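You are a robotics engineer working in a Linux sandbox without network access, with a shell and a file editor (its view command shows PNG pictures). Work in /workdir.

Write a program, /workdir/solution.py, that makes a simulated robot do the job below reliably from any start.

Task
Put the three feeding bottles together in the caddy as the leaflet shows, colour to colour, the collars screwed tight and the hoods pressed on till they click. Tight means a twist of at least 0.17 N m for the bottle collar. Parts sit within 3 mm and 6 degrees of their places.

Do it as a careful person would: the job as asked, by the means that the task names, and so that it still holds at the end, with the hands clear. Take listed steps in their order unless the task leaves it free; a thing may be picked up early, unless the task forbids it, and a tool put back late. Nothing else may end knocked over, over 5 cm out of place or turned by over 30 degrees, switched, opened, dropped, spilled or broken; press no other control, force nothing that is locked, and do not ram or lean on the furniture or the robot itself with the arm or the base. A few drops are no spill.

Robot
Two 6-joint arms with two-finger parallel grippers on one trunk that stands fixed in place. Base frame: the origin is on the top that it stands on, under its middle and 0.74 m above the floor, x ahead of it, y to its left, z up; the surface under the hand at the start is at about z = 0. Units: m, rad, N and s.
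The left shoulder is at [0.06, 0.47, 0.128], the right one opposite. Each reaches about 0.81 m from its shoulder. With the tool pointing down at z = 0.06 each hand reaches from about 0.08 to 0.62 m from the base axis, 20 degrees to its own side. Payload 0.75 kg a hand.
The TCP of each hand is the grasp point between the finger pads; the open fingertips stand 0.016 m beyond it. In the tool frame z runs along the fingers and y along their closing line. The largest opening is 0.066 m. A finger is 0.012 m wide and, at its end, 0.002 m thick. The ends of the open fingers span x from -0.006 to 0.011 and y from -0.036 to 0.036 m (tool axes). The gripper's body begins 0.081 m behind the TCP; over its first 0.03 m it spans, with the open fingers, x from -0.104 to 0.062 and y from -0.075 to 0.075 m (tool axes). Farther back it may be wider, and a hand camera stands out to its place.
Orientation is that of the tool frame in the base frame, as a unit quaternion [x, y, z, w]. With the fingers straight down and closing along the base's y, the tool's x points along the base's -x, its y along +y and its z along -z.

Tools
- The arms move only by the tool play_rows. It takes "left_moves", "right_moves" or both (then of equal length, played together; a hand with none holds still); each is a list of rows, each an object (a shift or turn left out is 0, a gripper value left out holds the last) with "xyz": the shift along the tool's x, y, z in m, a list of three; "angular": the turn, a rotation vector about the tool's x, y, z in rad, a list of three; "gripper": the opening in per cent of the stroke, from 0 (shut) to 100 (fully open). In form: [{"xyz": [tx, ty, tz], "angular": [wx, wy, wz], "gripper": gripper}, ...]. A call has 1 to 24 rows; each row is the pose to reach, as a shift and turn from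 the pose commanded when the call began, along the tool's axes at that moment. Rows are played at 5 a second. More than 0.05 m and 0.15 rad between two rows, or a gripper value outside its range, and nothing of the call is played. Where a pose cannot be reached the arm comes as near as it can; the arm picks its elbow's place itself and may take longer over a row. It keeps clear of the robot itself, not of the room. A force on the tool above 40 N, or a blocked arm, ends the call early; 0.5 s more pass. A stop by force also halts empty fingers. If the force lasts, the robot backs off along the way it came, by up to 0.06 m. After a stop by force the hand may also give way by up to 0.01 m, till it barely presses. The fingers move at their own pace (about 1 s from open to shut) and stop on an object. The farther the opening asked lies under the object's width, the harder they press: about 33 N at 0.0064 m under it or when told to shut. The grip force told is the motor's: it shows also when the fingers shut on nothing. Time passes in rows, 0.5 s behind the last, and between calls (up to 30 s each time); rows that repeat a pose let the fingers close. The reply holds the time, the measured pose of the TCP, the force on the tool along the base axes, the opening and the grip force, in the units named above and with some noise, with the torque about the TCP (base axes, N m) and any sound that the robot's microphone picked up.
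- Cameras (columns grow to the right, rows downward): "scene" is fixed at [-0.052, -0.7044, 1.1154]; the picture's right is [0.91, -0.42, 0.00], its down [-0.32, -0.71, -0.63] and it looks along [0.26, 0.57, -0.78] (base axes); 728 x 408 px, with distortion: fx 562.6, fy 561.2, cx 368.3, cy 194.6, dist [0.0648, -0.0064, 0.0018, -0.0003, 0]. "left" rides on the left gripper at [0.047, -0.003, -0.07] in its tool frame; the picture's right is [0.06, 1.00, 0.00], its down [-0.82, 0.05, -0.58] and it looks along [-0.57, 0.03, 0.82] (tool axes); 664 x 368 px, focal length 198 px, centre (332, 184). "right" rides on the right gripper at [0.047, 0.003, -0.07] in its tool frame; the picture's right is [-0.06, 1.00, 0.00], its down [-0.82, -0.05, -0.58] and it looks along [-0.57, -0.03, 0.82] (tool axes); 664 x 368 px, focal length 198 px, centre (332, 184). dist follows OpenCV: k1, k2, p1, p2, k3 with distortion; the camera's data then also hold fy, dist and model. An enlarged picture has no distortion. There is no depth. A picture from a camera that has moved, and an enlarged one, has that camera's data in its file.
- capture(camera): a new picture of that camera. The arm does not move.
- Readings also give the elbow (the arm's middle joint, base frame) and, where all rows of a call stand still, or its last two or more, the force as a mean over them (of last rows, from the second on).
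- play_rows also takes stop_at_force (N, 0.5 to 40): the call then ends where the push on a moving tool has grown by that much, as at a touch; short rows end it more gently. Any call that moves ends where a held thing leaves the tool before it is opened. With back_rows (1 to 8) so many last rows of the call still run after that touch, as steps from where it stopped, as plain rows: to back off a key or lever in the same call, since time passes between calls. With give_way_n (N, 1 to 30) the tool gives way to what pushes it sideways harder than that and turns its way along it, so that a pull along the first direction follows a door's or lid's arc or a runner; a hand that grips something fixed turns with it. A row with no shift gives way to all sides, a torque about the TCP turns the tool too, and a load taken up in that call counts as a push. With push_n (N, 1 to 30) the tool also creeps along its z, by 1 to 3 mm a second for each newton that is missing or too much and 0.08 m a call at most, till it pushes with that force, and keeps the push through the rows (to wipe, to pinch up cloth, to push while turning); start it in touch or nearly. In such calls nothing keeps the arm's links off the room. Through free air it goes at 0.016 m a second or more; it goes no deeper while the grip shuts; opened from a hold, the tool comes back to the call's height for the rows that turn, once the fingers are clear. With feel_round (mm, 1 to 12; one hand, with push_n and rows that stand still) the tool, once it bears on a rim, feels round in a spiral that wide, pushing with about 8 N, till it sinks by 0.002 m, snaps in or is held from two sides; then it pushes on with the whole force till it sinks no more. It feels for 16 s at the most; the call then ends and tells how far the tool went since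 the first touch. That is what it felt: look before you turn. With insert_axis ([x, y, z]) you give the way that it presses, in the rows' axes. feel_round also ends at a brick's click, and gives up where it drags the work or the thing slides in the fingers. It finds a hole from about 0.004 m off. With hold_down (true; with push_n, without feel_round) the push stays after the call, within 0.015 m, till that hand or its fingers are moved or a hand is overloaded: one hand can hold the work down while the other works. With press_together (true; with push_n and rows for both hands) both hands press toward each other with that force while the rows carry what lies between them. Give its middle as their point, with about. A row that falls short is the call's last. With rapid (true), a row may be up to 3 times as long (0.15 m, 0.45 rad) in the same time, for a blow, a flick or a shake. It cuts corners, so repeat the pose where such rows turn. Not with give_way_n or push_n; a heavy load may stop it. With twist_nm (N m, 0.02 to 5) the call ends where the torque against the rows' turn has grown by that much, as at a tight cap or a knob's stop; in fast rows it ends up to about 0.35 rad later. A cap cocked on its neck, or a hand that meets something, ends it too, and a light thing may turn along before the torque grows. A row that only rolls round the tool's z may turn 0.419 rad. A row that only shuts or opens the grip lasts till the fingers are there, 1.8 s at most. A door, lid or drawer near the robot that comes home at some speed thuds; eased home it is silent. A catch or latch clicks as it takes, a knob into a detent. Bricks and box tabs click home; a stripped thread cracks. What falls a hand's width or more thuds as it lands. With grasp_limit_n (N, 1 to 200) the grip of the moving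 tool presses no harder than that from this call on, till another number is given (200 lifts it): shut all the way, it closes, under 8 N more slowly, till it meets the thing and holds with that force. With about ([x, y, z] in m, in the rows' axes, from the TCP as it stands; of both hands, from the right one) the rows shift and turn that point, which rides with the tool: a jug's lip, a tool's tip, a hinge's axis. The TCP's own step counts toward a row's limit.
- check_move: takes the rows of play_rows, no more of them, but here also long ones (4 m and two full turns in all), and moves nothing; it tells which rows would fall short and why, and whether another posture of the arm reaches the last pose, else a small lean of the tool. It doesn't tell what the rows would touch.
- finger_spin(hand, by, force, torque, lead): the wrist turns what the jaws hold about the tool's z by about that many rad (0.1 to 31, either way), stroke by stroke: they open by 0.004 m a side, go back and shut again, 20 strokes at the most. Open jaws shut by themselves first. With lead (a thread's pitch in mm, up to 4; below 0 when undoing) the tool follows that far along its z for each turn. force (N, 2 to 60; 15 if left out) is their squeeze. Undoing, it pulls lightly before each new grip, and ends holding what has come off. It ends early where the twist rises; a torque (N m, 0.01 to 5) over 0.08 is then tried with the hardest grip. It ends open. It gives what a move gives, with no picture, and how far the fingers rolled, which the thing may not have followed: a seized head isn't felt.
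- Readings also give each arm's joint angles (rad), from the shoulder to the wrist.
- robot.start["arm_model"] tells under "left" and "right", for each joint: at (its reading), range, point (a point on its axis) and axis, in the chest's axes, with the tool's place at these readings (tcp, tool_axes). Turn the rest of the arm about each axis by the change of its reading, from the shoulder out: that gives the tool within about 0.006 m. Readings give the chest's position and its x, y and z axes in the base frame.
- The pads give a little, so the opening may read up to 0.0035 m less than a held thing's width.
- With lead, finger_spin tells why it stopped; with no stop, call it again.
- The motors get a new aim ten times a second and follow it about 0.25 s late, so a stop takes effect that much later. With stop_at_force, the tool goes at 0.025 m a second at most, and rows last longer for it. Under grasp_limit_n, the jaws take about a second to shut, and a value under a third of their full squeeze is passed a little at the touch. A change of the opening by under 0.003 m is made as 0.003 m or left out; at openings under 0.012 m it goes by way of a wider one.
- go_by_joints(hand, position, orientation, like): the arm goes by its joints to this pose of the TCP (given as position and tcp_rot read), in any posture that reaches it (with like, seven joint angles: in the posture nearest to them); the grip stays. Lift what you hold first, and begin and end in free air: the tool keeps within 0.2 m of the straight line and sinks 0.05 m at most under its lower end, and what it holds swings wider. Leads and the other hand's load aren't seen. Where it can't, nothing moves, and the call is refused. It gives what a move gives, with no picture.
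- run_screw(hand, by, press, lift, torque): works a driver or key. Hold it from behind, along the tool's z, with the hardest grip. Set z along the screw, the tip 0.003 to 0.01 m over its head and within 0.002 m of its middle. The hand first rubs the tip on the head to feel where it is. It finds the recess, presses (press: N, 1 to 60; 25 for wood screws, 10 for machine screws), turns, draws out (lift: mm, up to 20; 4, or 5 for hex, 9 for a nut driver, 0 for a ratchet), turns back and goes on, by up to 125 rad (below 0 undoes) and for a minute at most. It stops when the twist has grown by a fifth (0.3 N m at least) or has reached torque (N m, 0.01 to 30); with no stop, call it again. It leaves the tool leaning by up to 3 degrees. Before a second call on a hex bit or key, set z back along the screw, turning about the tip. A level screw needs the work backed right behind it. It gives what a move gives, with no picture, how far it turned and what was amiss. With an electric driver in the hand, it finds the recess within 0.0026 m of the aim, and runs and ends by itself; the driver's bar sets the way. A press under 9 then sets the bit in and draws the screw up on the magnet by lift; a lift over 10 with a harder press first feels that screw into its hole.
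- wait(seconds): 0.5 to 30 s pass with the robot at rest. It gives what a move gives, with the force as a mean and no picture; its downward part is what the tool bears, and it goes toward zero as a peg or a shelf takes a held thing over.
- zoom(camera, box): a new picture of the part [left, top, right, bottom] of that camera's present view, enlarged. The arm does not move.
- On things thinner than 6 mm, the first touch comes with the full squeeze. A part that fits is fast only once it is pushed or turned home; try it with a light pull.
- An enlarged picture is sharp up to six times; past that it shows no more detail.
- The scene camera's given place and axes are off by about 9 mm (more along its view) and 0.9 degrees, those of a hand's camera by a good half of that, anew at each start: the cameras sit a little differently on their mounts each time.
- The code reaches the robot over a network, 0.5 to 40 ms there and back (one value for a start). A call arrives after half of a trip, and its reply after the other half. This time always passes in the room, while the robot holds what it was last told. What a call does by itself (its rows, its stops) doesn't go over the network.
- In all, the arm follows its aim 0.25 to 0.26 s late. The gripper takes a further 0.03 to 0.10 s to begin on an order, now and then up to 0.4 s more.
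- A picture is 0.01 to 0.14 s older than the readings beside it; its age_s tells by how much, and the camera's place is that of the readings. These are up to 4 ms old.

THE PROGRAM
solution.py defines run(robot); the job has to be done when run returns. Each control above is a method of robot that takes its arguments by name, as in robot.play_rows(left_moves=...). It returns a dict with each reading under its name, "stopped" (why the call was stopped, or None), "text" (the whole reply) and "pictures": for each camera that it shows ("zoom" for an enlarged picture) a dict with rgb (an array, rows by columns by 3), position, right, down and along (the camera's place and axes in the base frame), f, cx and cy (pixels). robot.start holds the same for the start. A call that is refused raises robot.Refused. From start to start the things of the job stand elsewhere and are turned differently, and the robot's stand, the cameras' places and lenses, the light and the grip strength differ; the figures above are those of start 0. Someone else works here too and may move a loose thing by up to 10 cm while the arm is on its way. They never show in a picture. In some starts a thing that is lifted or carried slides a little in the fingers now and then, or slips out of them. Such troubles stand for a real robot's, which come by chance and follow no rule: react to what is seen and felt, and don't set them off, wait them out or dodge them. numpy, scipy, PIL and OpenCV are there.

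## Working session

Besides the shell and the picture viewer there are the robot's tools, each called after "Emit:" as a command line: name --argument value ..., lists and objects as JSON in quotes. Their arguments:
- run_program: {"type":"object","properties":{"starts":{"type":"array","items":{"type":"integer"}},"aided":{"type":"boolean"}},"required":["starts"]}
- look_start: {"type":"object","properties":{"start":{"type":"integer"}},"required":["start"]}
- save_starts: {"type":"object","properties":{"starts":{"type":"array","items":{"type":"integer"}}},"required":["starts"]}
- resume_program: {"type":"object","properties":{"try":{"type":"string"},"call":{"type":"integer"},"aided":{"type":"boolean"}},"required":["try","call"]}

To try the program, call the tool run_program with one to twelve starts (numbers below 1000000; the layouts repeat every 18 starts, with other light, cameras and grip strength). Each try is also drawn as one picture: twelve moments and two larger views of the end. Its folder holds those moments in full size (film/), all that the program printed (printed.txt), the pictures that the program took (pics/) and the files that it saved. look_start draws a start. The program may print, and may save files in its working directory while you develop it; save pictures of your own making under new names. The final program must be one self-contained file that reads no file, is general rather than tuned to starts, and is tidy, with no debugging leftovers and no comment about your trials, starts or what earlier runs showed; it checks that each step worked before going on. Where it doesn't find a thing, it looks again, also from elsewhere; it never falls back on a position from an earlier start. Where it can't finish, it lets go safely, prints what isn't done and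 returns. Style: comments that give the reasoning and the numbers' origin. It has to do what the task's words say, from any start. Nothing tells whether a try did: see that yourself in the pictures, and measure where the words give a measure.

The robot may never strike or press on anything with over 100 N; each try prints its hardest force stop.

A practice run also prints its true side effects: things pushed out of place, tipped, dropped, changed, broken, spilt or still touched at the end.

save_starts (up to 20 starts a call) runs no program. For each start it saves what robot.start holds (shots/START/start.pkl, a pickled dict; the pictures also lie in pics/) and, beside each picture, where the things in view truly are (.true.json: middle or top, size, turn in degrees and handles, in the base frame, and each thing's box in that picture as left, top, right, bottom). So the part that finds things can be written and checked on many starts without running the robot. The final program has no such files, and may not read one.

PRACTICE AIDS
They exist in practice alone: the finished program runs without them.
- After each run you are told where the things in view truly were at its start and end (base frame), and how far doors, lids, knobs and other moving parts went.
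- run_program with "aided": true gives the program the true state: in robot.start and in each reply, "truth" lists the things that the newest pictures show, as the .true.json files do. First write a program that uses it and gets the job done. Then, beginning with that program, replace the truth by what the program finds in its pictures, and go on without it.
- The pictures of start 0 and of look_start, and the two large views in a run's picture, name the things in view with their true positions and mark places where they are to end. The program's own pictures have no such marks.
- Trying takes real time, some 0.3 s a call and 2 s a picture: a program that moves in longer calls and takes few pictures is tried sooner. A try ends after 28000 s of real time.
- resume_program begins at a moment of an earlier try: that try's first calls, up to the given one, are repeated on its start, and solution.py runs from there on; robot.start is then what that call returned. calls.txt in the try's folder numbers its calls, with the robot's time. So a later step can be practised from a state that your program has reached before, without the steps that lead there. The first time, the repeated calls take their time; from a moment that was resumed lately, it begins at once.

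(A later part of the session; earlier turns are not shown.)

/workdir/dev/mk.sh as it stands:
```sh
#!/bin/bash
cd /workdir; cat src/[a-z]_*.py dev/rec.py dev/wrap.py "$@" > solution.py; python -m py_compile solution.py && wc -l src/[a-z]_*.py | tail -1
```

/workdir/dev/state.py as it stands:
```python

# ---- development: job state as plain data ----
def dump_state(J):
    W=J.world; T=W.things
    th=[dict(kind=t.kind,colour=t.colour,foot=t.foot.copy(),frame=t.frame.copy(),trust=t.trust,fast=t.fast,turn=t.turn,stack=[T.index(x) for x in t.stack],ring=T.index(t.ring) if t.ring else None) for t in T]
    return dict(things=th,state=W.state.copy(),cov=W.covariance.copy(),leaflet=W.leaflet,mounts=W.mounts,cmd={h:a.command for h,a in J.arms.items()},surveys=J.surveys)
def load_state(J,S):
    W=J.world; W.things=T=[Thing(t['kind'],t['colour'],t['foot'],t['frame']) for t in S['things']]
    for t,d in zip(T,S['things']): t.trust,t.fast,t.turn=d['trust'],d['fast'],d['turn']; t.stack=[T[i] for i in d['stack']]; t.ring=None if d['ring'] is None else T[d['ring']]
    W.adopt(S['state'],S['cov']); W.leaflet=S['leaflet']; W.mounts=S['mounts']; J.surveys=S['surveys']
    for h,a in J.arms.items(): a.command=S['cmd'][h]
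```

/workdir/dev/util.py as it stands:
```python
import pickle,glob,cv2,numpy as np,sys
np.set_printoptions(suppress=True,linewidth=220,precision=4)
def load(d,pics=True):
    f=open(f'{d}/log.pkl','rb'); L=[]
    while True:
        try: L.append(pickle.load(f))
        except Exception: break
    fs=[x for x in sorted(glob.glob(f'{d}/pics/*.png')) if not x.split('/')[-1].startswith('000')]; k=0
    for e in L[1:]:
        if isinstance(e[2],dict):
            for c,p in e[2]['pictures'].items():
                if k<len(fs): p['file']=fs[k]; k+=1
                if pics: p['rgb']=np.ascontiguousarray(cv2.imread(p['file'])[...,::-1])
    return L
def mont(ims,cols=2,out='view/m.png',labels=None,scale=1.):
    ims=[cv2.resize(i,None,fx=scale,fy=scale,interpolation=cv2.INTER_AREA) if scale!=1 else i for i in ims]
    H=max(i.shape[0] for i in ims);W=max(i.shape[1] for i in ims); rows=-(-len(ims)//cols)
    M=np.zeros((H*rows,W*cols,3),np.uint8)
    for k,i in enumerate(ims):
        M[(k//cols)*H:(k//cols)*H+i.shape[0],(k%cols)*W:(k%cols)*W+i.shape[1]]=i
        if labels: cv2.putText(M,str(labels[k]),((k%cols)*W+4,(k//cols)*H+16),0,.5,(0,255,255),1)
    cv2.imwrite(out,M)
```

```bash
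cd /workdir; cat src/d_room.py; sed -n 1,300p src/e_job.py
```

```text
# ---------------------------------------------------------------------------------------
# Keeping clear. The arm is a cloud of balls; all else is an upright post, but the leaflet.
# ---------------------------------------------------------------------------------------
CRUISE = .225       # at this height of the TCP, any held part passes over all that stands
LOOK_RISE = .07     # from this far over a grip, the part is in view and clear of the fingers
YAWS = np.arange(-13, 14) * .2
# The leaflet is a card on an easel. Length and slope were measured in pictures.
LEAFLET_LENGTH, LEAFLET_SLOPE = .304, np.array([np.cos(1.065), np.sin(1.065)])
# Posts (x, y, radius, top) of the robot itself: the head's mast, the arms' feet and turrets.
OWN_POSTS = [(0, 0, .045, .4)] + [(*shoulder[:2], radius, top) for shoulder in SHOULDER.values()
                                  for radius, top in ((.1, .04), (.065, .17))]


def grid(*values):
    return np.stack(np.meshgrid(*values, indexing='ij'), -1).reshape(-1, len(values))


def gripper_skin():
    """Points on the open fingers and on the body, in the tool's frame: the told outline,
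    with the taper of the fingers as the cameras show it."""
    fingers = []
    for z in np.linspace(.016, -.075, 8):
        back, front, outer = [np.interp(z, [-.065, -.035, .016], sizes) for sizes in (
            (-.035, -.02, -.006), (.035, .03, .011), (.06, .053, .036))]
        fingers.append(grid(np.linspace(back, front, 3), [-outer, -.033, .033, outer], [z]))
    rail = grid(np.linspace(-.035, .035, 4), np.linspace(-.075, .075, 8), [-.081, -.115])
    box = grid(np.linspace(-.104, .062, 9), np.linspace(-.04, .04, 5), [-.081, -.145])
    camera = grid([.04, .062], [-.025, 0, .025], [-.06])
    return np.vstack(fingers), np.vstack([rail, box, camera])


FINGER_SKIN, BODY_SKIN = gripper_skin()


def find_leaflet(pictures):
    """x, y, yaw and width of the leaflet's front foot: where white paper of that size
    stands out best against what lies round it."""
    along, up = np.linspace(-.45, .45, 8), np.linspace(.05, .95, 6)
    # Each probe: place across and up the card, and the way from there to the inside.
    probes = np.array([(u, v, 0, 1 - 2 * v) for u in along for v in (0, 1)]
                      + [(u, v, -2 * u, 0) for u in (-.5, .5) for v in up]).T

    def best(guesses, margin):
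        x, y, yaw, width = guesses.T[..., None]
        sides, score = [], 0
        for step in (margin, -margin):
            across = probes[0] * width + probes[2] * step
            back, z = np.outer(LEAFLET_SLOPE, probes[1] * LEAFLET_LENGTH + probes[3] * step)
            sides.append(np.stack([x + back * np.cos(yaw) - across * np.sin(yaw),
                                   y + back * np.sin(yaw) + across * np.cos(yaw), z + 0 * x], -1))
        for picture in pictures:
            pixels = picture.project(np.array(sides))[0]
            inner, outer = picture.at(picture.grey, pixels)
            clear = (picture.holds(pixels, 2) & ~picture.at(picture.dark, pixels)).all(0)
            score = score + (np.clip(inner - outer, -20, 50) * clear).sum(1)
        return guesses[np.argmax(score)]

    rough = best(grid(np.arange(.42, .74, .01), np.arange(-.4, .5, .02), [-.07, 0, .07], [.36]), .01)
    steps = np.arange(-2, 3)
    return best(rough + grid(steps * .005, steps * .01, steps * .025, steps * .015), .005)


def leaflet_distance(leaflet, points):
    """How far points are from the card and from the space behind it."""
    x, y, yaw, width = leaflet
    back, across, z = ((points - [x, y, 0]) @ about_z(yaw)).T
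    beside = np.abs(across) - width / 2 - .015      # its sides are found least surely
    return np.max([z * LEAFLET_SLOPE[0] - back * LEAFLET_SLOPE[1], beside,
                   z - LEAFLET_LENGTH * LEAFLET_SLOPE[1]], 0)


def within_limits(q):
    """Off the joints' stops, and off the two postures in which the arm cannot be steered:
    the elbow stretched, and the wrist in line with the forearm."""
    return (q is not None and q[1] < 1.17 and .52 < q[2] < 3 and abs(q[3]) < 1.4
            and .25 < q[4] < 2.1 and abs(q[5]) < 2.85)


def raised(hand, stance, height):
    """The stance at that height, with no more than a usual lean, and drawn in as far as
    the arm needs to reach it."""
    stance = np.r_[stance[:2], height, stance[3], np.clip(stance[4], -.3, .6)]
    while stance[0] > .45 and not within_limits(stance_joints(hand, stance)):
        stance[0] -= .005
    return stance


def lifted(stance, rise):
    return stance + [0, 0, rise, 0, 0]


def least_height(lean):
    """Of the TCP, to keep the fingertips 3 mm and the gripper's body 7 mm off the table."""
    up = tool_axes(0, lean)[2]
    return max(.003 - (FINGER_SKIN @ up).min(), .007 - (BODY_SKIN @ up).min())


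class Room:
    """What an arm has to keep clear of just now, leaving out the things it is to touch."""

    def __init__(self, world, *but):
        self.leaflet = world.leaflet
        self.shunned = {hand: arm.shunned for hand, arm in world.arms.items()}
        self.posts = np.array(sum((t.posts() for t in world.things if t not in but), OWN_POSTS))

    def distance(self, points):
        """How far each point is from the nearest post or from the leaflet."""
        beside = np.linalg.norm(points[:, None, :2] - self.posts[:, :2], axis=2) - self.posts[:, 2]
        above = points[:, 2:] - self.posts[:, 3]
        posts = np.where((beside > 0) & (above > 0), np.hypot(beside, above),
                         np.maximum(beside, above))
        return np.minimum(posts.min(1), leaflet_distance(self.leaflet, points) - .005)

    def clearance(self, hand, stance, gap, load=None):
        """The least distance from the arm and its load to anything; -1 out of reach."""
        q = stance_joints(hand, stance)
        if not within_limits(q) or any(np.abs(q - bad).max() < .2 for bad in self.shunned[hand]):
            return -1.
        tcp, axes, _, (shoulder, _, elbow, wrist, _, _) = chain(hand, q)
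        skin = [BODY_SKIN, FINGER_SKIN - np.sign(FINGER_SKIN) * [0, (FULL_GAP - gap) / 2, 0]]
        if load:
            angles, heights = grid(np.arange(10) * np.pi / 5, [0, load.height]).T
            rims = np.c_[load.radius * np.cos(angles), load.radius * np.sin(angles), heights]
            skin.append(load.foot + rims @ load.frame.T)
        links = np.vstack([np.linspace(shoulder, elbow, 7)[3:], np.linspace(elbow, wrist, 7)])
        return min(self.distance(tcp + np.vstack(skin) @ axes.T).min(),
                   self.distance(links).min() - .042)

    def along(self, hand, stances, gap, load=None):
        """The least clearance on the way through the stances."""
        return min(self.clearance(hand, stance, gap, load)
                   for start, goal in zip(stances, stances[1:])
                   for stance in np.linspace(start, goal, 12))

    def descent(self, hand, stance, gap, load):
        """The cost of coming straight down to the stance: less than 15 mm of room costs much."""
        if not within_limits(stance_joints(hand, stance)):
            return np.inf
        low = [lifted(stance, rise) for rise in (0, LOOK_RISE / 2, LOOK_RISE)]
        high = raised(hand, stance, CRUISE)
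        room = min([self.clearance(hand, s, gap) for s in low]
                   + [self.clearance(hand, s, gap, load) for s in ((low[2] + high) / 2, high)])
        return (max(.015 - room, 0) / .005) ** 2 if room > 0 else np.inf

    def approach(self, hand, stance_for, gap, load, yaws=YAWS):
        """The best of the stances stance_for(yaw) to come down to, as (cost, stance). A wrist
        turned aside costs a little, as it is steered less finely."""
        best = np.inf, None
        for yaw in sorted(yaws, key=abs):
            stance = stance_for(yaw)
            cost = .15 * yaw ** 2 + .6 * abs(yaw * stance[4])
            if cost < best[0]:
                cost += self.descent(hand, stance, gap, load)
            if cost < best[0]:
                best = cost, stance
        return best


# ---------------------------------------------------------------------------------------
# The job. Heights are those of a part's foot, and follow from the parts' profiles.
# ---------------------------------------------------------------------------------------
ORDER = ('bottle', 'vent', 'teat', 'collar', 'hood')      # the leaflet's steps
# width: of the part where it is held. tips: how high over its foot the fingers end, to stay
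# off the table and off the bottle's neck. force: the squeeze, light for the soft parts.
# rim: where the foot meets what it goes into or over. loose: where it is let go.
# seat: where it stands then. rights: a tilt from which it still drops onto its foot, about
# two thirds of that at which its middle is over the foot's edge.
Handling = namedtuple('Handling', 'width tips force rim loose seat rights')
HANDLING = {'bottle': Handling(.052, .059, 200, .0337, .006, .005, .25),
            'vent': Handling(.037, .018, 200, .117, .102, .097, .33),
            'teat': Handling(.028, .008, 4, .128, .128, .124, .65),
            'collar': Handling(.052, .005, 200, .127, .109, .109, .75),
            'hood': Handling(.051, .007, 10, .131, .122, .12, .5)}
COLLAR_HOME, PITCH = .105, .003      # screwed home, the collar is 1.4 turns lower
STROKE = 3.6                         # rad: one turn of the wrist, well within its range
TIGHT = .25                          # N m: the 0.17 asked for, and the wrist's own friction
HOVER = .008                         # over the rim, while a part is being lined up
# The parts fit with a little over a millimetre to spare, which sets the size of a nudge.
NUDGES = np.array([(0, 0, 0), (0, 0, 0), (1, 0, 0), (-1, 0, 0), (0, 1, 0), (0, -1, 0)]) * .0012
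LEANS = (.25, .12, .37, 0., .5, .6, -.15, -.3)      # of the fingers, the best first
# Views (x, y, z, heading, lean) from which the left hand sees its half of the table.
VIEWS = ((.17, .22, .30, 0, .1), (.33, .22, .30, 0, .3), (.43, .27, .29, -.3, .35))
SIDE = {'left': 1, 'right': -1}
TRIES = 12                           # at one step of one bottle
PADS = np.array([.0025, 0, .011])    # the middle of the fingers' ends, in the tool's frame
STEEPEST = (-.7, .9)                 # leans at which the gripper's body nears the table
SIDEWAYS = grid([-1, 1], np.arange(1, 2.1, .2)).prod(1)     # yaws that allow such leans


def parked(hand):
    return np.array([.3, .3 * SIDE[hand], .27, 0, 0])


def opening(part):
    return min(2 * part.radius + .016, FULL_GAP)


def as_held(part, lean):
    """An upright part in the frame of a tool that holds it with that lean."""
    axes = tool_axes(0, lean).T
    return part.moved(axes @ -UP * (HANDLING[part.kind].tips + .016 / np.cos(lean)), axes)


def upright_lean(load):
    """The lean of the tool at which its load stands upright."""
    return np.arctan2(-load.frame[0, 2], -load.frame[2, 2])


def holding(hand, load, foot, yaw):
    """The stance in which the load stands upright with its foot at that place."""
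    lean, tcp = upright_lean(load), foot
    for _ in range(3):
        tcp = foot - stance_pose(hand, stance_at(hand, tcp, yaw, lean))[1] @ load.foot
    return stance_at(hand, tcp, yaw, lean)


def view_over(stance):
    return np.r_[lifted(stance, LOOK_RISE)[:4], LEANS[0]]


def over(thing, height):
    return np.r_[thing.foot[:2], height]


def steps_done(ring):
    return sum(part.fast for part in ring.stack)


class Job:
    def __init__(self, robot):
        self.robot = robot
        self.arms = {hand: Arm(robot, hand) for hand in HANDS}
        self.world = World(robot, self.arms)
        self.surveys = 0

    # ----- Looking -----

    def look(self, arm, search=True):
        shot = self.robot.capture(camera=arm.hand)['pictures'][arm.hand]
        picture = self.world.see(arm.hand, shot, search)
        if arm.sighting:
            self.follow_load(arm, picture)
        return picture

    def look_from_afar(self):
        """The scene camera's view of the table, enlarged, which takes out its distortion."""
        shot = self.robot.start['pictures']['scene']
        corners = grid([.05, .7], [-.6, .65], [0])
        pixels = Picture(shot, *World.told_pose(shot)).project(corners)[0]
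        box = np.clip([pixels.min(0), pixels.max(0)], 0, shot['rgb'].shape[1::-1])
        reply = self.robot.zoom(camera='scene', box=box.astype(int).ravel().tolist())
        return self.world.see('scene', reply['pictures']['zoom'])

    def survey(self):
        """Looks over the whole table with each hand in turn, and then from afar. Each
        further survey is made from other places."""
        shift, pictures = (0, .06, -.06, .14)[self.surveys % 4], []
        self.surveys += 1
        for hand, arm in self.arms.items():
            self.park_other(arm)
            self.rise(arm)
            arm.glide(stance_at(hand, np.array([.27, SIDE[hand] * (.2 + shift), .28]), 0, 0),
                      gap=FULL_GAP)
            # Turning on the spot shows where the camera sits beside the tool's axis.
            for angle in (-1.9, 3.8, -1.9):
                arm.roll(angle, rest=2)
                pictures.append(self.look(arm))
            for x, y, z, heading, lean in VIEWS:
                place = np.array([x - min(abs(shift), .04), SIDE[hand] * (y + shift), z])
                view = stance_at(hand, place, 0, lean)
                view[3] = SIDE[hand] * heading - view[1]
                arm.glide(view, rest=2)
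                pictures.append(self.look(arm))
            arm.glide(parked(hand), rest=2)
            pictures.append(self.look(arm))
        self.world.leaflet = find_leaflet(pictures + [self.look_from_afar()])

    def loose(self, kind, colour=None):
        return [t for t in self.world.things
                if t.kind == kind and not t.ring and colour in (None, t.colour)]

    def fit_load(self, arm, picture, guess, aside, up):
        """Fits the upright load, which may be off by so much and may be squashed."""
        closing = arm.pose()[1][:, 1]
        level = np.c_[np.cross(closing, UP), closing, UP]
        alike = [t for t in self.world.things if t.colour == guess.colour]
        shift = picture.slide([guess], alike, 20) if aside > .001 else (0, 0)
        spread = [aside, aside, up, 1e-4, 1e-4, 1e-4, .05]
        fit = picture.fit(guess, alike, spread, level, shift, held=True)
        return fit, picture.trace(fit, alike)

    def measure_load(self, arm):
        """Notes how the part just gripped shows to the camera. It still stands on the table,
        so its height and its tilt are known, and the picture has only its place to tell."""
        picture, guess = self.look(arm, False), arm.carried()
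        fit, (_, _, pixels, across, _, _) = self.fit_load(
            arm, picture, guess.moved(over(guess, 0)), .003, .001)
        if not sound(fit):
            raise Snag('the %s does not show in the fingers' % guess)
        offset, found, _ = picture.edges(fit.colour, pixels, across, 2)
        edge = pixels + offset[:, None] * across
        arm.sighting = fit.within(picture.eye, picture.axes), edge[found], across[found]
        self.follow_load(arm, picture)

    def follow_load(self, arm, picture):
        """Sets picture.load, and checks that the part has not slid in the fingers. Edges also
        seem to move when what is behind them changes, so a fit has to confirm it."""
        load, edge, across = arm.sighting
        picture.load = load = load.out_of(picture.eye, picture.axes)
        if picture.drift(load.colour, edge, across, self.world.things) > 1.4:
            fits = [self.fit_load(arm, picture, load.moved(load.foot - UP * drop), 3e-4, .003)[0]
                    for drop in (0, .004, .008)]
            fit = max(fits, key=lambda fit: fit.support)
            if fit.support < .5 or abs(fit.foot[2] - load.foot[2]) > .0035:
                raise Snag('the %s has slid in the fingers' % load)
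        arm.load = load.within(*self.world.tool_in(picture, arm.hand))

    # ----- Moving about -----

    def rise(self, arm, rest=0):
        """Goes straight up out of whatever is round the hand, to cruising height."""
        stance = arm.stance()
        if stance[2] < CRUISE - .01:
            route = [raised(arm.hand, stance, CRUISE)]
            if route[0][0] < stance[0] - .004 and stance[2] + LOOK_RISE < CRUISE:
                route.insert(0, raised(arm.hand, stance, stance[2] + LOOK_RISE))
            arm.glide(*route, rest=rest)

    def park_other(self, arm):
        for other in self.arms.values():
            if other is not arm and abs(other.stance()[1] - parked(other.hand)[1]) > .1:
                self.rise(other)
                other.glide(parked(other.hand))

    def travel(self, arm, goal, gap=None):
        """Crosses to high over the goal: directly, or else drawn in to pass the leaflet."""
        self.park_other(arm)
        self.rise(arm)
        start, end = arm.stance(), raised(arm.hand, goal, CRUISE)
        routes = [[start, end]] + [
            [start] + [np.r_[radius, s[1], CRUISE + .02, s[3:]] for s in (start, end)] + [end]
            for radius in (.45, .33)]
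        room = Room(self.world)
        route = max(routes, key=lambda r: min(room.along(arm.hand, r, FULL_GAP, arm.load), .012))
        arm.glide(*route[1:], rest=2, gap=gap)

    # ----- Planning -----

    def way_to(self, hand, load, foot, *but):
        """(cost, stance) of the best way to bring the load to, or take it from, that place."""
        return Room(self.world, *but).approach(
            hand, lambda yaw: holding(hand, load, foot, yaw), opening(load), load)

    def way_into(self, hand, load, ring):
        return self.way_to(hand, load, over(ring, HANDLING[load.kind].loose), ring, *ring.stack)

    def plan(self, part, destination):
        """(cost, hand, stance) of the best grip on the part. destination(hand, load) tells
        what it costs to set the part down from such a grip."""
        best = np.inf, None, None
        for hand in HANDS:
            for lean in LEANS:
                # A slight lean lets the camera see under the load.
                cost, load = 12 * (lean - LEANS[0]) ** 2, as_held(part, lean)
                if cost < best[0]:
                    taking, stance = self.way_to(hand, load, part.foot, part)
                    cost += taking + 8 * max(stance[0] - .5, 0) if stance is not None else np.inf
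                if cost < best[0]:
                    cost += destination(hand, load)[0]
                if cost < best[0]:
                    best = cost, hand, stance
        return best

    def way_across(self, part):
        """(arm, stance) of the grip across a fallen part from which it can be stood up best.
        For that the fingers have to lean toward its foot."""
        best, room, axis = (np.inf, None, None), Room(self.world, part), part.frame[:, 2]
        pads = part.foot + axis * min(HANDLING[part.kind].tips + .005, .075)
        headings = np.arctan2(axis[1], axis[0]) + np.arange(0, 6, np.pi / (4 if axis[2] < -.99 else 1))
        for hand, heading, lean in product(HANDS, headings, np.linspace(*STEEPEST, 17)):
            axes = tool_axes(heading, lean)
            tcp = pads - axes @ PADS
            load, stance = part.within(tcp, axes), stance_at(hand, tcp, 0, lean)
            stance[2] = max(tcp[2], least_height(lean))
            stance[3] = (heading - stance[1] + np.pi) % (2 * np.pi) - np.pi
            left = upright_lean(load) - np.clip(upright_lean(load), *STEEPEST)
            cost = 10 * left ** 2 + lean ** 2 + upright_lean(load) ** 2
            if (cost < best[0] and stance[2] < tcp[2] + .004
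                    and room.clearance(hand, view_over(stance), opening(part)) > 0):
                cost += room.descent(hand, stance, opening(part), load)
                best = min(best, (cost, self.arms[hand], stance), key=lambda way: way[0])
        return best[1:]

    def free_spots(self, hands, *but):
        """Places on the table with room round them, in easy reach of these hands."""
        spots, chosen = grid(np.arange(.14, .56, .015), np.arange(-.5, .5, .015), [0]), []
        score = np.minimum(Room(self.world, *but).distance(spots), .1)
        for ring in self.loose('ring'):     # the caddy's plate stands out beyond its rings
            score = np.minimum(score, np.linalg.norm(spots - ring.foot, axis=1) - .065)
        for hand in hands:
            radius = np.linalg.norm(spots[:, :2] - SHOULDER[hand][:2], axis=1)
            score -= .5 * np.maximum(np.abs(radius - .42) - .12, 0) + .01 * radius
        while not chosen or len(chosen) < 4 and score.max() > .04:
            chosen.append(spots[np.argmax(score)])
            score[np.linalg.norm(spots - chosen[-1], axis=1) < .07] = -1
        return chosen

    def way_down(self, arm, spots):
        """The stance that sets the load on one of the spots: so near upright that it rights
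        itself or, failing that, at the least tilt at which it lies still."""
        load, room, upright = arm.load, Room(self.world), upright_lean(arm.load)
        tilts = np.r_[np.arange(0, HANDLING[load.kind].rights, .06), np.radians(FALLEN[load.kind])]
        yaws = YAWS if min(LEANS) - .05 < upright < max(LEANS) + .05 else SIDEWAYS
        for lean, spot in product(upright - np.sign(upright) * tilts, spots):
            touch = -load.out_of(np.zeros(3), tool_axes(0, lean)).lowest()
            if least_height(lean) < touch + .006:
                tcp = spot + UP * max(touch - .001, least_height(lean))
                stance = room.approach(arm.hand, lambda yaw: stance_at(arm.hand, tcp, yaw, lean),
                                       opening(load), load, yaws)[1]
                if stance is not None:
                    return stance
        raise Snag('there is no room to set the %s down' % load)

    # ----- Taking and setting down -----

    def take(self, arm, part, stance):
        """Looks at the part from high and from near, grips it, and sees that it is held."""
        rule, planned = HANDLING[part.kind], part.foot.copy()
        load = as_held(part, stance[4])
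        self.travel(arm, stance, FULL_GAP)
        for near in (False, True):
            if near:
                arm.glide(lifted(stance, LOOK_RISE), rest=2, gap=opening(part))
            picture = self.look(arm)
            there = part in picture.seen or picture.covers(part, self.world.others(part))
            if near and not there and part in self.world.things:
                self.world.remove(part)
            if part not in self.world.things or np.linalg.norm(part.foot - planned) > .012:
                raise Snag('the %s is not where it stood' % part)
            stance = holding(arm.hand, load, part.foot, stance[3])
            ends = [stance, lifted(stance, LOOK_RISE)]
            if Room(self.world, part).along(arm.hand, ends, opening(part)) < -.002:
                raise Snag('something is in the way to the %s' % part)
        self.world.remove(part)
        try:
            self.close_on(arm, part, stance)
            tcp, axes = arm.pose()
            foot = (part.foot - tcp) @ axes * [1, 0, 1]
            squash = np.diag([1, min((arm.gap + .002) / rule.width, 1), 1])
            arm.load = part.moved(foot, squash @ axes.T)
            self.measure_load(arm)
        except Snag:
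            arm.load = arm.sighting = None
            arm.grip(opening(part))
            raise
```

```bash
cd /workdir; sed -n 300,620p src/e_job.py
```

```text
    def close_on(self, arm, part, stance):
        """Grips the part from that stance, and checks by the opening that it is there."""
        rule = HANDLING[part.kind]
        arm.settle(stance, tolerance=.0017)
        arm.grip(0, rule.force)
        if not .6 * rule.width < arm.gap < 2 * part.radius + .003:
            arm.grip(opening(part))
            raise Missed('the fingers did not get the %s' % part)

    def let_go(self, arm, height, ring=None):
        """Opens the fingers; the load then stands upright with its foot at that height."""
        part = arm.load.moved(over(arm.carried(), height), np.eye(3))
        arm.grip(opening(part))
        arm.load = arm.sighting = None
        part.trust, part.ring = 1, ring
        if ring:
            ring.stack.append(part)
        self.world.add(part, .006 if not ring else .001 if part.kind == 'bottle' else .002)

    def set_down(self, arm, hands):
        """Sets the load on a free place where these hands can reach it."""
        arm.sighting = None
        self.rise(arm)
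        stance = self.way_down(arm, self.free_spots(hands))
        self.travel(arm, stance)
        self.look(arm)
        spot = stance_pose(arm.hand, stance)[0] * [1, 1, 0]
        if Room(self.world).distance(spot[None])[0] < arm.load.radius + .005:
            raise Snag('the place for the %s is taken' % arm.load)
        # A part that has slid hangs lower than is known, so the hand feels for the table.
        for rise in (.04, .03, .02, .01, 0):
            arm.glide(lifted(stance, rise), pace=.03 if rise > .03 else .005, rest=1)
            if rise < .04 and arm.stance()[2] > stance[2] + rise + .004:
                break
        self.let_go(arm, 0)

    def move_aside(self, part, worth=np.inf):
        """Takes the part to a free place in reach of both hands, if that costs less than it
        is worth. Tells whether it did."""
        spot = self.free_spots(HANDS, part)[0]
        cost, hand, stance = self.plan(part, lambda hand, load: self.way_to(hand, load, spot, part))
        if cost < worth:
            self.take(self.arms[hand], part, stance)
            self.set_down(self.arms[hand], HANDS)
        return cost < worth

    def stand_up(self, part):
        """Picks a fallen part up and sets it down upright. If the hand cannot turn it that
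        far, it lies better for the next go."""
        arm, stance = self.way_across(part)
        if arm:
            self.travel(arm, view_over(stance), FULL_GAP)
            arm.glide(view_over(stance), rest=2)
            fallen = [t for t in self.look(arm).seen if str(t) == str(part) and not t.upright
                      and np.linalg.norm(t.middle() - part.middle()) < .06]
            if part in self.world.things:
                self.world.remove(part)
            if not fallen:
                raise Snag('the %s is not where it lay' % part)
            part = fallen[0]
            arm, stance = self.way_across(part)
        if not arm:
            others = [t for kind in ORDER for t in self.loose(kind) if t.upright]
            for other in sorted(others, key=lambda t: np.linalg.norm(t.foot - part.middle()))[:3]:
                if np.linalg.norm(other.foot - part.middle()) < .12 and self.move_aside(other):
                    return
            self.world.remove(part)
            raise Snag('there is no way to the fallen %s' % part)
        self.travel(arm, stance, opening(part))
        arm.glide(lifted(stance, LOOK_RISE))
        self.world.remove(part)
        self.close_on(arm, part, stance)
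        arm.load = part.within(*arm.pose())
        arm.load.foot[1] -= arm.load.middle()[1]
        arm.glide(lifted(arm.stance(), LOOK_RISE))
        self.set_down(arm, [arm.hand])

    # ----- Putting together -----

    def line_up(self, arm, base, height, nudge):
        """Inches the load till a swing of the shoulder alone lowers it onto base at that
        height. All other joints then rest in their friction, which holds them truer than any
        command does. Returns that swing, the foot's travel per rad of it, and what was seen."""
        seen = []
        for attempt in range(5):
            picture = self.look(arm, False)
            foot, seen = picture.load.foot, seen + picture.seen
            _, _, hinges, pivots = chain(arm.hand, arm.reading + arm.offsets)
            slopes = np.cross(hinges[:3], foot - pivots[:3]).T
            change = np.linalg.solve(slopes, over(base, height) + nudge - foot)
            aside = np.linalg.norm(slopes[:2, ::2] @ change[::2])
            if aside < .0012 + 2e-4 * attempt or attempt == 4:
                return change[1], slopes[:, 1], seen
            sink = change[1] - HOVER / np.linalg.norm(slopes[:, 1])
            arm.inch(np.array([change[0], sink if abs(sink) > .007 else 0, change[2], 0, 0, 0]))

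    def put(self, arm, ring):
        """Lowers the load into or over what the ring holds; where it is held up, lifts it
        and lines it up anew."""
        kind, base = arm.load.kind, (ring.stack or [ring])[-1]
        if kind == 'collar':
            base = ring.stack[1]      # the vent marks the neck better than the teat does
        rule, stance = HANDLING[kind], self.way_into(arm.hand, arm.load, ring)[1]
        if stance is None:
            raise Snag('there is no way to the %s' % ring)
        self.travel(arm, stance)
        # A picture that misses the ring widens the search in the next one.
        in_view = set(self.look(arm).seen) & set(ring.group()) or self.look(arm).seen
        # A hood that is held up tips in the fingers, and its round outline does not show it.
        for nudge in NUDGES[:2 if kind == 'hood' else None]:
            if ring not in self.world.things:
                raise Snag('the %s is not where it stood' % ring)
            arm.glide(holding(arm.hand, arm.load, over(base, rule.rim + HOVER), stance[3]),
                      pace=.02, rest=1, ease=True)
            if kind == 'hood':
                arm.grip(0)           # round the teat, the hood keeps its shape in a hard grip
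            swing, way, seen = self.line_up(arm, base, rule.rim, nudge)
            if not set(ring.group()) & {*in_view, *seen}:
                self.world.loosen(ring.group(), .02)
                raise Snag('the %s is not where it stood' % ring)
            depth, start = min(.006, rule.rim - rule.loose), arm.carried().foot[2]
            swing += depth / np.linalg.norm(way)
            arm.heard = ''
            arm.inch(np.array([0, swing, 0, 0, 0, 0]))
            if arm.carried().foot[2] > start + way[2] * swing + .0035:
                continue
            if rule.rim - depth > rule.loose + .001:
                foot = over(arm.carried(), rule.loose - .001)
                arm.glide(holding(arm.hand, arm.load, foot, stance[3]), pace=.006)
            if arm.carried().foot[2] < rule.loose + .004:
                break
        else:
            raise Snag('the %s does not go in' % arm.load)
        # From here on the part belongs to the bottle, and is not lifted off again.
        try:
            if kind == 'hood':
                self.press(arm)
        finally:
            self.let_go(arm, rule.seat, ring)
            ring.stack[-1].fast = kind == 'bottle' or kind == 'hood' and 'snap' in arm.heard
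        self.leave(arm, ring)

    def leave(self, arm, ring, felt=False):
        """Rises off the bottle and looks at its top part. One that is only set in is in its
        seat if it shows in the middle or, not showing, has been felt there."""
        self.world.loosen([t for t in self.world.things if t.ring or t.kind == 'ring'], .001)
        self.world.loosen(ring.stack, .001)
        self.rise(arm, 2)
        picture, (base, part) = self.look(arm, False), ring.group()[-2:]
        if not part.fast and part.kind not in ('collar', 'hood'):
            aside = np.linalg.norm((part.foot - base.foot)[:2])
            part.fast = aside < .0025 if part in picture.seen else felt

    def press(self, arm):
        """Pushes the held hood down, harder step by step, till it clicks."""
        stance = arm.stance()
        for push in (15, 22, 27, 32):
            if 'snap' not in arm.heard:
                arm.lean_on(stance, push)
        arm.lean_on(arm.stance(), 0)

    def screw(self, arm, collar):
        """Screws the collar down till the twist stays high in a fresh grip. Pressed into its
        ring, the bottle holds by friction up to about 0.3 N m and then turns along, which
        spares the thread. The fingers' ends bear on the collar's ledge and cannot slide off."""
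        snug = False
        for _ in range(7):
            height = max(HANDLING['collar'].seat - collar.turn * PITCH / (2 * np.pi), COLLAR_HOME)
            collar.foot[2] = height
            foot = over(collar, height + .013)
            self.close_on(arm, collar, holding(arm.hand, as_held(collar, 0), foot, STROKE / 2))
            arm.lean_on(arm.stance(), 29 if snug or collar.turn > 4 * np.pi else 23)
            step, twists = .2 if snug else STROKE / 3, []
            while len(twists) < 3 and (snug or max(twists, default=0) < TIGHT):
                arm.roll(step, .3)
                twists.append(abs(arm.moment[2]))
            collar.turn += step * len(twists)
            arm.lean_on(arm.stance(), 0)
            arm.grip(FULL_GAP)
            if snug and np.median(twists) >= TIGHT:
                collar.fast, collar.foot[2] = True, COLLAR_HOME
                return
            snug = max(twists) >= TIGHT
            arm.roll(-step * len(twists))

    def secure(self, ring):
        """Takes hold of the top part in its place, from straight above. A collar is screwed
        tight. Any other part is squared up by two crossed grips, and a hood then pressed on."""
        base, part = ring.group()[-2:]
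        arm = min(self.arms.values(), key=lambda a: np.linalg.norm(SHOULDER[a.hand] - ring.foot))
        grip = as_held(part, 0)
        self.travel(arm, holding(arm.hand, grip, part.foot, STROKE / 2), FULL_GAP)
        seen = self.look(arm).seen
        try:
            if part.kind == 'collar':
                self.screw(arm, part)
            else:
                # Gripping a little high, the fingers cannot take the base for the part.
                foot = over(base, HANDLING[part.kind].seat + .004)
                for yaw in (np.pi / 2, 0):
                    arm.grip(FULL_GAP)
                    self.close_on(arm, part, holding(arm.hand, grip, foot, yaw))
            if part.kind == 'hood':
                arm.heard = ''
                arm.grip(0)
                self.press(arm)
                part.fast = 'snap' in arm.heard
        except Missed:
            if part not in seen:
                self.world.remove(ring.stack.pop())
            raise
        finally:
            if arm.gap < FULL_GAP - .002:
                arm.grip(FULL_GAP)
        self.world.loosen([part], .001 if part.fast else .003)
        self.leave(arm, ring, felt=True)

    def pairs(self, kind, rings):
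        """Which part goes to which ring: by colour, or else in their order from the side."""
        if kind in PLAIN:
            parts = sorted(self.loose(kind), key=lambda t: -t.trust)[:len(rings)]
            return list(zip(*[sorted(things, key=lambda t: t.foot[1]) for things in (parts, rings)]))
        return [(max(self.loose(kind, ring.colour), key=lambda t: t.trust), ring)
                for ring in rings if self.loose(kind, ring.colour)]

    def add_part(self, part, ring, cost, hand, stance):
        """Brings the part to its ring or, if that is awkward, to where either hand can take
        it on from."""
        if cost > 6 and self.move_aside(part, cost - 3):
            return
        if stance is None:
            self.world.remove(part)
            raise Snag('the %s is out of reach' % part)
        self.take(self.arms[hand], part, stance)
        self.put(self.arms[hand], ring)

    def lose(self, arm):
        """The load has slipped out. Just over its place it may have dropped in; anywhere else
        it has to be looked for, and so has whatever it may have knocked."""
        part, rule = arm.carried(), HANDLING[arm.load.kind]
        for ring in self.loose('ring'):
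            if (np.linalg.norm(part.foot - over(ring, rule.rim)) < .03
                    and len(ring.stack) == ORDER.index(part.kind)):
                return self.let_go(arm, rule.seat, ring)
        arm.load = arm.sighting = None
        self.survey()

    def recover(self):
        """Gets both hands empty and up again, and looks at what is under them."""
        for arm in self.arms.values():
            if arm.load:
                arm.note(self.robot.wait(seconds=1.5))      # fingers that lost it shut meanwhile
                if arm.gap < .5 * HANDLING[arm.load.kind].width:
                    self.lose(arm)
                else:
                    self.set_down(arm, [arm.hand])
            if arm.stance()[2] < CRUISE - .01:
                self.rise(arm, 2)
                self.look(arm)

    def advance(self, tries):
        """Does the next thing that is to be done, the leaflet's earliest step first. tries
        counts the goes at each step of each colour. Returns False when nothing is left."""
        rings = {ring.colour: ring for ring in sorted(self.loose('ring'), key=steps_done)}
        steps = {colour: steps_done(rings[colour]) if colour in rings else 0 for colour in COLOURS}
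        steps = {c: n for c, n in steps.items() if n < len(ORDER) and tries[c, n] < TRIES}
        if not steps:
            return False
        step = min(steps.values())
        due = [colour for colour in steps if steps[colour] == step]
        rings = [rings[colour] for colour in due if colour in rings]
        loose = [ring for ring in rings if len(ring.stack) > step]
        pairs = self.pairs(ORDER[step], rings)
        standing = [(part, ring) for part, ring in pairs if part.upright]
        if loose:
            tries[loose[0].colour, step] += 1
            self.secure(loose[0])
        elif standing:
            plans = [(part, ring, *self.plan(part, partial(self.way_into, ring=ring)))
                     for part, ring in standing]
            best = min(plans, key=lambda plan: plan[2])
            tries[best[1].colour, step] += 1
            self.add_part(*best)
        elif pairs:
            tries[pairs[0][1].colour, step] += 1
            self.stand_up(pairs[0][0])
        else:
            tries.update(2 * [(colour, step) for colour in due])
            self.survey()
        return True

    def assemble(self):
        tries, going, mishaps = Counter(), True, 0
        while going and mishaps < 60:
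            try:
                if self.world.leaflet is None:
                    self.survey()
                self.recover()
                going = self.advance(tries)
            except (Snag, self.robot.Refused, np.linalg.LinAlgError) as mishap:
                print('trying again:', mishap)
                mishaps += 1
        for arm in self.arms.values():
            with suppress(Snag, self.robot.Refused):
                if arm.load:
                    self.set_down(arm, [arm.hand])
                self.rise(arm)
                arm.glide(parked(arm.hand))
        for colour in COLOURS:
            done = max(map(steps_done, self.loose('ring', colour)), default=0)
            if done < len(ORDER):
                print('not done on the %s bottle: %s' % (colour, ', '.join(ORDER[done:])))


def run(robot):
    Job(robot).assemble()
```

```bash
cd /workdir; ps aux | grep snap.py | head; cat dev/t_lie.py; cat dev/vt.py; cat dev/snap.py; cat dev/drill.py
```

```text
agent     5920  0.0  0.0   4320  2672 ?        S    16:53   0:00 grep snap.py
# re-identifies in snapshots: python dev/t_lie.py run n0 n1 kind colour
exec(open('dev/vt.py').read())
import time
def fake_world(s,p,lack):
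    W=World.__new__(World); W.arms={}; W.leaflet=np.array([2,0,0,.3]); W.things=[t for t in things_of(s) if t.upright]
    p.seen=[t for t in W.things if t.was_seen]
    for t in W.things: t.ring=t if t.ring else None
    W.lacks=lambda k,c,trust=np.inf:(trust==np.inf) or (k,c) in lack
    W.add=lambda *a:None; W.correct=lambda n,sh,pic,found,m:(W.out.update(found),[])[1]; W.remove=lambda t:None; W.out={}
    return W
if __name__=='__main__':
  for s in snaps(sys.argv[1]):
    if int(sys.argv[2])<=s['n']<=int(sys.argv[3]):
        p=pic_of(s); W=fake_world(s,p,[(sys.argv[4],sys.argv[5])]); t0=time.time(); W.discover(s['name'],None,p)
        print(s['n'],s['name'],f'{time.time()-t0:.1f}s',[f'{t} {((t.foot+t.frame[:,2]*t.height/2)*1e3).round()} tilt {np.degrees(np.arccos(t.frame[2,2])):.0f} head {np.degrees(np.arctan2(t.frame[1,2],t.frame[0,2])):.0f} sup {f.support:.2f} n {f.count}' for t,f in W.out.items()])
# helpers for offline vision tests on snapshots, with the current src
exec(open('dev/util.py').read())
exec(compile(''.join(open(f).read() for f in sorted(glob.glob('/workdir/src/[a-z]_*.py'))),'src','exec'))
def snaps(d): return pickle.load(open(d+'/snap.pkl','rb'))
def pic_of(s):
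    shot=dict(s['shot'],rgb=np.ascontiguousarray(cv2.imread(s['file'])[...,::-1])); p=Picture(shot,s['eye'],s['axes']); p.rgb=shot['rgb']; return p
def things_of(s):
    out=[]
    for k,c,f,fr,ring,seen in s['things']:
        t=Thing(k,c,f,fr); t.ring=ring or None; t.was_seen=seen; out.append(t)
    return out
def draw(p,things,others=(),sc=3,box=None,gain=1.25):
    im=cv2.resize(np.clip(p.rgb[...,::-1]*gain,0,255).astype(np.uint8),None,fx=sc,fy=sc,interpolation=cv2.INTER_CUBIC)
    for t in things:
        _,_,px,ac,_,_=p.trace(t,[o for o in others if o is not t])
        if not len(px): continue
        off,found,black=p.edges(t.colour,px,ac,2)
        for a,n,o,f,b in zip(px,ac,off,found,black):
            cv2.circle(im,tuple(np.rint((a+.5)*sc-.5).astype(int).tolist()),1,(255,255,255) if f else (0,0,255),-1)
            if f: cv2.circle(im,tuple(np.rint((a+n*o+.5)*sc-.5).astype(int).tolist()),1,(0,255,255),-1)
    if box is not None: im=im[max(box[1],0)*sc:box[3]*sc,max(box[0],0)*sc:box[2]*sc]
    return im
# Replays a run with its own code and stores, for every look, the state before it (for offline vision tests).
exec(open('dev/replay.py').read())
def snap(d):
    out=[]; states={}
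    def hook(G):
        f=G['World'].see
        def see(s,name,shot,search=True):
            J=G['JOB']; fk=G['FAKE']; r=fk.L[fk.i][2]
            T=lambda t:None if t is None else (t.kind,t.colour,t.foot.copy(),t.frame.copy())
            pic=f(s,name,shot,search)
            arm=J.arms.get(name)
            out.append(dict(n=fk.i,name=name,file=shot['file'],shot={k:v for k,v in shot.items() if k!='rgb'},eye=pic.eye.copy(),axes=pic.axes.copy(),leaflet=s.leaflet,things=[T(t)+(t.ring is not None,t in pic.seen) for t in s.things],
               load=T(arm.carried()) if arm and arm.load else None,sighting=(T(arm.sighting[0]),)+tuple(arm.sighting[1:]) if arm and arm.load and arm.sighting else None,tool=arm.pose() if arm else None,gap=arm.gap if arm else None,truth=r.get('truth')))
            return pic
        G['World'].see=see
        exec(open('/workdir/dev/state.py').read(),G); adv=G['Job'].advance
        def advance(s,*a): states[G['FAKE'].i]=G['dump_state'](s); return adv(s,*a)
        G['Job'].advance=advance
    replay(d,hook,int(os.environ.get('STOP',10**9)))
    pickle.dump(states,open(d+'/states.pkl','wb')); pickle.dump(out,open(d+'/snap.pkl','wb')); print(d,len(out))
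for d in sys.argv[1:]: snap(d)

# ---- development drill: drops parts on purpose and stands them up again ----
def _truth_of(rec,kind,before):
    return [t for t in rec.last.get('truth',[]) if t['name'].split()[-1]==kind and t['tilt']>10]
def _drill(s):
    rec=s.robot; rng=np.random.default_rng(int(abs(rec.start['left_position'][0]*1e7+rec.start['right_joint angles'][1]*1e5))%100000)
    s.survey()
    kinds=list(rng.permutation(ORDER))+list(rng.choice(['bottle','hood','collar'],2,replace=False))
    for kind in kinds:
        try:
            parts=[t for t in s.loose(kind) if t.upright]
            if not parts: continue
            part=parts[rng.integers(len(parts))]
            cost,hand,stance=s.plan(part,lambda h,l:(0,))
            if stance is None: continue
            arm=s.arms[hand]; s.take(arm,part,stance); s.rise(arm)
            rings=s.loose('ring'); goal=(rings[rng.integers(len(rings))].foot+part.foot)/2+np.r_[rng.uniform(-.05,.05,2),0]
            st=raised(hand,stance_at(hand,goal,stance[3],stance[4]),CRUISE); s.park_other(arm)
            a=arm.stance(); arm.glide((a+st)/2)
            say(f'#{rec.n} DRILL drop {part}')
            try: arm.glide(st,gap=FULL_GAP,pace=.02)
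            except Snag: pass
            arm.grip(0)
        except Snag as e: say('drill snag',e)
        for go in range(6):
            try:
                s.recover()
                fallen=[t for t in s.world.things if not t.upright]
                if not fallen:
                    miss=[(k,c) for c in KINDS for k in KINDS[c] if s.world.lacks(k,c,0)]
                    if miss and go<2: say('DRILL missing',miss); s.survey(); continue
                    say(f'#{rec.n} DRILL result {kind} after {go} goes; missing {miss}'); break
                s.stand_up(fallen[0])
            except (Snag,rec.Refused) as e: say('drill snag',e)
        else: say(f'#{rec.n} DRILL result {kind} FAILED')
        if rec.clock>900: break
    s.recover()
Job.assemble=_drill
```

```bash
cd /workdir; cat dev/wrap.py dev/rec.py; cat dev/sum.sh; dev/mk.sh; awk 'length>100' src/*.py
```

```text
# ---- development wrapper ----
def _f(v,k=1e3,n=1): return '['+' '.join(f'{x*k:.{n}f}' for x in np.ravel(v))+']'
def _true(rob,kind,near):
    best=None
    for t in getattr(rob,'last',{}).get('truth',[]) or []:
        k=t['name'].split()[-1]; cs=[np.array(t['centre'])]
        if k=='caddy':
            a=np.radians(t['yaw']); k='ring'; cs=[cs[0]+i*.095*np.array([np.cos(a),np.sin(a),0]) for i in(-1,0,1)]
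        for c in cs:
            if k==kind:
                p=np.r_[c[:2],t['foot_top_z'][0]]; d=np.linalg.norm(p-near)
                if best is None or d<best[0]: best=(d,p,t)
    return best
def _wrap(cls,name,before=None,after=None):
    f=getattr(cls,name)
    def g(s,*a,**k):
        pre=before(s,*a,**k) if before else None
        try: r=f(s,*a,**k)
        except Snag as e:
            if not getattr(e,'said',0): say(f'#{s.robot.n} SNAG in {name}: {e}'); e.said=1
            raise
        if after: after(s,r,pre,*a,**k)
        return r
    setattr(cls,name,g)
def _head(name):
    def b(s,*a,**k): say(f'#{s.robot.n} t={s.robot.clock} {name.upper()}',*[x.hand if isinstance(x,Arm) else f'{x}{_f(x.foot,1,3)}' if isinstance(x,Thing) else _f(x,1,2) if isinstance(x,np.ndarray) else x for x in a])
    return b
for _n in('take','put','set_down','secure','press','survey')+tuple(n for n in ('stand_up','move_aside','lose') if hasattr(Job,n)): _wrap(Job,_n,_head(_n))
def _look(s,pic,pre,arm,*a,**k):
    o=f'  #{s.robot.n} look z={arm.pose()[0][2]:.3f} seen {len(pic.seen)}/{len(s.world.things)}'
    L=getattr(pic,'load',None)
    if L is not None:
        o+=f' gap {arm.gap:.4f} load {_f(arm.load.foot)} tilt {_f(L.frame[:2,2],57.3)} z={L.foot[2]*1e3:.1f}'
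        t=_true(s.robot,L.kind,L.foot)
        ts=[x for x in s.world.things if x.ring or x.kind=='ring']; b=min(ts,key=lambda x:np.linalg.norm((x.foot-L.foot)*[1,1,.001])) if ts else None
        if b is not None and np.linalg.norm((b.foot-L.foot)[:2])<.02:
            b=(( b.ring or b).stack or [b])[-1]; o+=f' off {_f((L.foot-b.foot)[:2])} {b.kind} {"seen" if b in pic.seen else "unseen"}'
            tb=_true(s.robot,b.kind,b.foot)
            if t and tb: o+=f' TRUE off {_f((t[1]-tb[1])[:2],n=0)}'
        if t: o+=f' TRUE z={t[1][2]*1e3:.0f} tilt {t[2]["tilt"]} err {_f(L.foot-t[1],n=0)}'
    else:
        tcp=arm.pose()[0]
        for x in s.world.things:
            if np.linalg.norm((x.foot-tcp)[:2])<.025:
                t=_true(s.robot,x.kind,x.foot); o+=f' | {x.kind}{"" if x in pic.seen else " UNSEEN"}'+(f' T{_f(t[1],n=0)} y{t[2]["yaw"]:.0f} t{t[2]["tilt"]} e{_f(x.foot-t[1],n=0)}' if t else '')
    say(o+''.join(' FALLEN '+_pose(x) for x in pic.seen if not x.upright))
_wrap(Job,'look',None,_look)
def _inch(s,r,pre,change): say(f'  #{s.robot.n} inch {_f(change[:3])} got {_f(s.reading-pre,n=0)}'+(f' z={s.carried().foot[2]*1e3:.1f}' if s.load else ''))
_wrap(Arm,'inch',lambda s,*a:s.reading.copy(),_inch)
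def _rep(name):
    def a(s,r,pre,*x,**k): L=s.robot.last; say(f'  #{s.robot.n} {name} {x[-1] if x and np.isscalar(x[-1]) else ""} p {_f(s.pose()[0])} gap {s.gap} F {L[s.hand+"_wrist_force"]} M {L[s.hand+"_moment"]}')
    return a
for _n in('grip','lean_on','roll'): _wrap(Arm,_n,None,_rep(_n))
def _lg(s,arm,*a): say(f'  #{s.robot.n} release at {_f(arm.carried().foot)}')
_wrap(Job,'let_go',_lg)
def _ml(s,r,pre,arm): f=arm.sighting[0]; say(f'  #{s.robot.n} MEASURE n={len(arm.sighting[1])} scale {np.linalg.svd(f.frame)[1].round(2)}')
_wrap(Job,'measure_load',None,_ml)
def _pose(t): return f'{t}{_f(t.foot+t.frame[:,2]*t.height/2,1e3,0)} tilt {np.degrees(np.arccos(t.frame[2,2])):.0f} head {np.degrees(np.arctan2(t.frame[1,2],t.frame[0,2])):.0f}'
def _wa(s,r,pre,part): say(f'  #{s.robot.n} way_across {_pose(part)} ->',r[0] and r[0].hand,r[0] and _f(r[1],1,3))
_wrap(Job,'way_across',None,_wa)
def _wd(s,r,pre,arm,spots): say(f'  #{s.robot.n} way_down upright lean {upright_lean(arm.load):.2f} -> {_f(r,1,3)} at {_f(stance_pose(arm.hand,r)[0],n=0)}')
_wrap(Job,'way_down',None,_wd)
def _lv(s,r,pre,arm,ring,**k): p=ring.stack[-1]; say(f'  #{s.robot.n} leave {p} fast={p.fast} aside {_f((p.foot-([ring]+ring.stack)[-2].foot)[:2])} turn {p.turn:.1f}')
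_wrap(Job,'leave',None,_lv); _wrap(Job,'recover'); _wrap(Job,'advance')
_wrap(Job,'__init__',lambda s,robot:setattr(robot,'_j',s),lambda s,r,p,robot:setattr(robot,'job',s))
_run=run
def run(robot):
    rec=Recorder(robot); t0=time.time()
    try: _run(rec)
    except BaseException: say(traceback.format_exc()); raise
    finally: say('END',rec.n,'calls',rec.clock,'s; real',round(time.time()-t0),'cpu',round(time.process_time()))

# ---- development recorder ----
import pickle, time, traceback
LOGF = open('log.txt', 'w')
def say(*a):
    print(*a, file=LOGF); LOGF.flush()
class Recorder:
    def __init__(s, robot):
        s.r = robot; s.Refused = robot.Refused; s.f = open('log.pkl', 'wb'); s.n = 0; s.truth = {}; s.clock = 0
        s.start = dict(robot.start)
        if 'left_position' not in s.start: s.start.update(robot.wait(seconds=.5))
        pickle.dump(('start', {}, s.start), s.f)
    def __getattr__(s, name):
        if name in ('job', 'known'): raise AttributeError(name)
        def call(**k):
            s.n += 1
            try: r = getattr(s.r, name)(**k)
            except s.Refused as e:
                pickle.dump((name, k, str(e)), s.f); say(f'#{s.n} {name} REFUSED {e}'); raise
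            o = dict(r); o['pictures'] = {c: {a: b for a, b in p.items() if a != 'rgb'} for c, p in r.get('pictures', {}).items()}
            pickle.dump((name, k, o), s.f); s.f.flush(); s.last = r; s.clock = r.get('clock', s.clock)
            s.watch(r)
            if r.get('stopped') or r.get('heard'): say(f'#{s.n} {name} t={s.clock} stopped={r.get("stopped")} heard={r.get("heard")}')
            return r
        return call
    def watch(s, r):
        # aided runs: report things that move by themselves, and slides in the fingers
        J = getattr(s, 'job', None); known = s.__dict__.setdefault('known', {})
        if J is None or not r.get('truth') or 'left_position' not in r: return
        for t in r['truth']:
            c = np.array(t['centre']); kind = t['name'].split()[-1]
            if any(a.load for a in J.arms.values()): continue
            if t['tilt'] > 20 and known.get(('t', kind, tuple(c.round(2)))) is None:
                known['t', kind, tuple(c.round(2))] = 1; say(f'#{s.n} WATCH tipped {kind} {t["centre"]} tilt {t["tilt"]} yaw {t["yaw"]}')
#!/bin/bash
# usage: sum.sh 019 [max lines]
for d in /workdir/runs/$1_start*; do echo "== ${d##*/} $(tail -1 $d/log.txt) surveys $(grep -c SURVEY $d/log.txt) setdowns $(grep -c SET_DOWN $d/log.txt) snaps $(grep -c heard=snap $d/log.txt)"
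grep "SNAG\|WATCH tipped\|REFUSED\|stopped=[^N]\|heard=[^sN]\|REMEASURE\|Traceback" $d/log.txt | cut -c1-200 | awk '!s[substr($0,index($0," "))]++' | head -${2:-8}; done
 1684 total
    rough = best(grid(np.arange(.42, .74, .01), np.arange(-.4, .5, .02), [-.07, 0, .07], [.36]), .01)
        headings = np.arctan2(axis[1], axis[0]) + np.arange(0, 6, np.pi / (4 if axis[2] < -.99 else 1))
            return list(zip(*[sorted(things, key=lambda t: t.foot[1]) for things in (parts, rings)]))
```

```bash
cd /workdir; sed -n '/#7[0-9] /,/#9[5-9] /p' runs/020_start31/log.txt | cut -c1-230 | head -40; python dev/t_lie.py runs/020_start31 80 90 hood purple
```

```text
  #70 roll -1.9 p [269.5 -259.8 283.4] gap 0.0659 F [1.0, 1.2, -3.7] M [0.18, -0.18, -0.01]
  #71 look z=0.283 seen 14/18 FALLEN purple hood[289 -271 24] tilt 99 head 86
  #73 look z=0.300 seen 12/18 FALLEN purple hood[288 -271 24] tilt 99 head 84
  #75 look z=0.300 seen 9/18 | hood UNSEEN T[287 -273 -16] y-174 t99 e[-1 -21 43]
  #77 look z=0.289 seen 8/18 | collar T[394 -315 0] y52 t0 e[2 1 0]
  #79 look z=0.269 seen 3/18
#80 t=150.2 STAND_UP purple hood[0.288 -0.293 0.025]
  #80 way_across purple hood[288 -269 25] tilt 91 head 90 -> right [0.301 0.711 0.034 0.852 -0.500]
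  #84 look z=0.103 seen 15/18 | hood UNSEEN T[287 -273 -16] y-174 t99 e[1 -20 41]
#84 SNAG in stand_up: the purple hood is not where it lay
drill snag the purple hood is not where it lay
  #86 look z=0.225 seen 17/18 | hood T[287 -273 -16] y-174 t99 e[0 -22 43] FALLEN purple hood[289 -271 24] tilt 99 head 84
#86 t=168.3 STAND_UP purple hood[0.287 -0.295 0.027]
  #86 way_across purple hood[289 -271 24] tilt 99 head 84 -> right [0.300 0.703 0.034 0.763 -0.500]
  #89 look z=0.103 seen 14/18 | hood UNSEEN T[287 -273 -16] y-174 t99 e[0 -22 43]
#89 SNAG in stand_up: the purple hood is not where it lay
drill snag the purple hood is not where it lay
  #91 look z=0.224 seen 17/18 | hood T[287 -273 -16] y-174 t99 e[-0 -22 43] FALLEN purple hood[289 -271 24] tilt 99 head 84
#91 t=178.6 STAND_UP purple hood[0.287 -0.295 0.027]
  #91 way_across purple hood[289 -271 24] tilt 99 head 84 -> right [0.300 0.703 0.034 0.764 -0.500]
  #94 look z=0.104 seen 14/18 | hood UNSEEN T[287 -273 -16] y-174 t99 e[-0 -22 43]
#94 SNAG in stand_up: the purple hood is not where it lay
drill snag the purple hood is not where it lay
  #96 look z=0.224 seen 17/18 | hood T[287 -273 -16] y-174 t99 e[0 -22 43] FALLEN purple hood[290 -272 24] tilt 99 head 84
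80 scene 2.7s ['purple hood [ 304. -298.   25.] tilt 91 head 88 sup 0.93 n 26']
84 right 1.5s []
86 right 1.3s ['purple hood [ 289. -271.   24.] tilt 99 head 83 sup 0.98 n 86']
89 right 1.6s []
```

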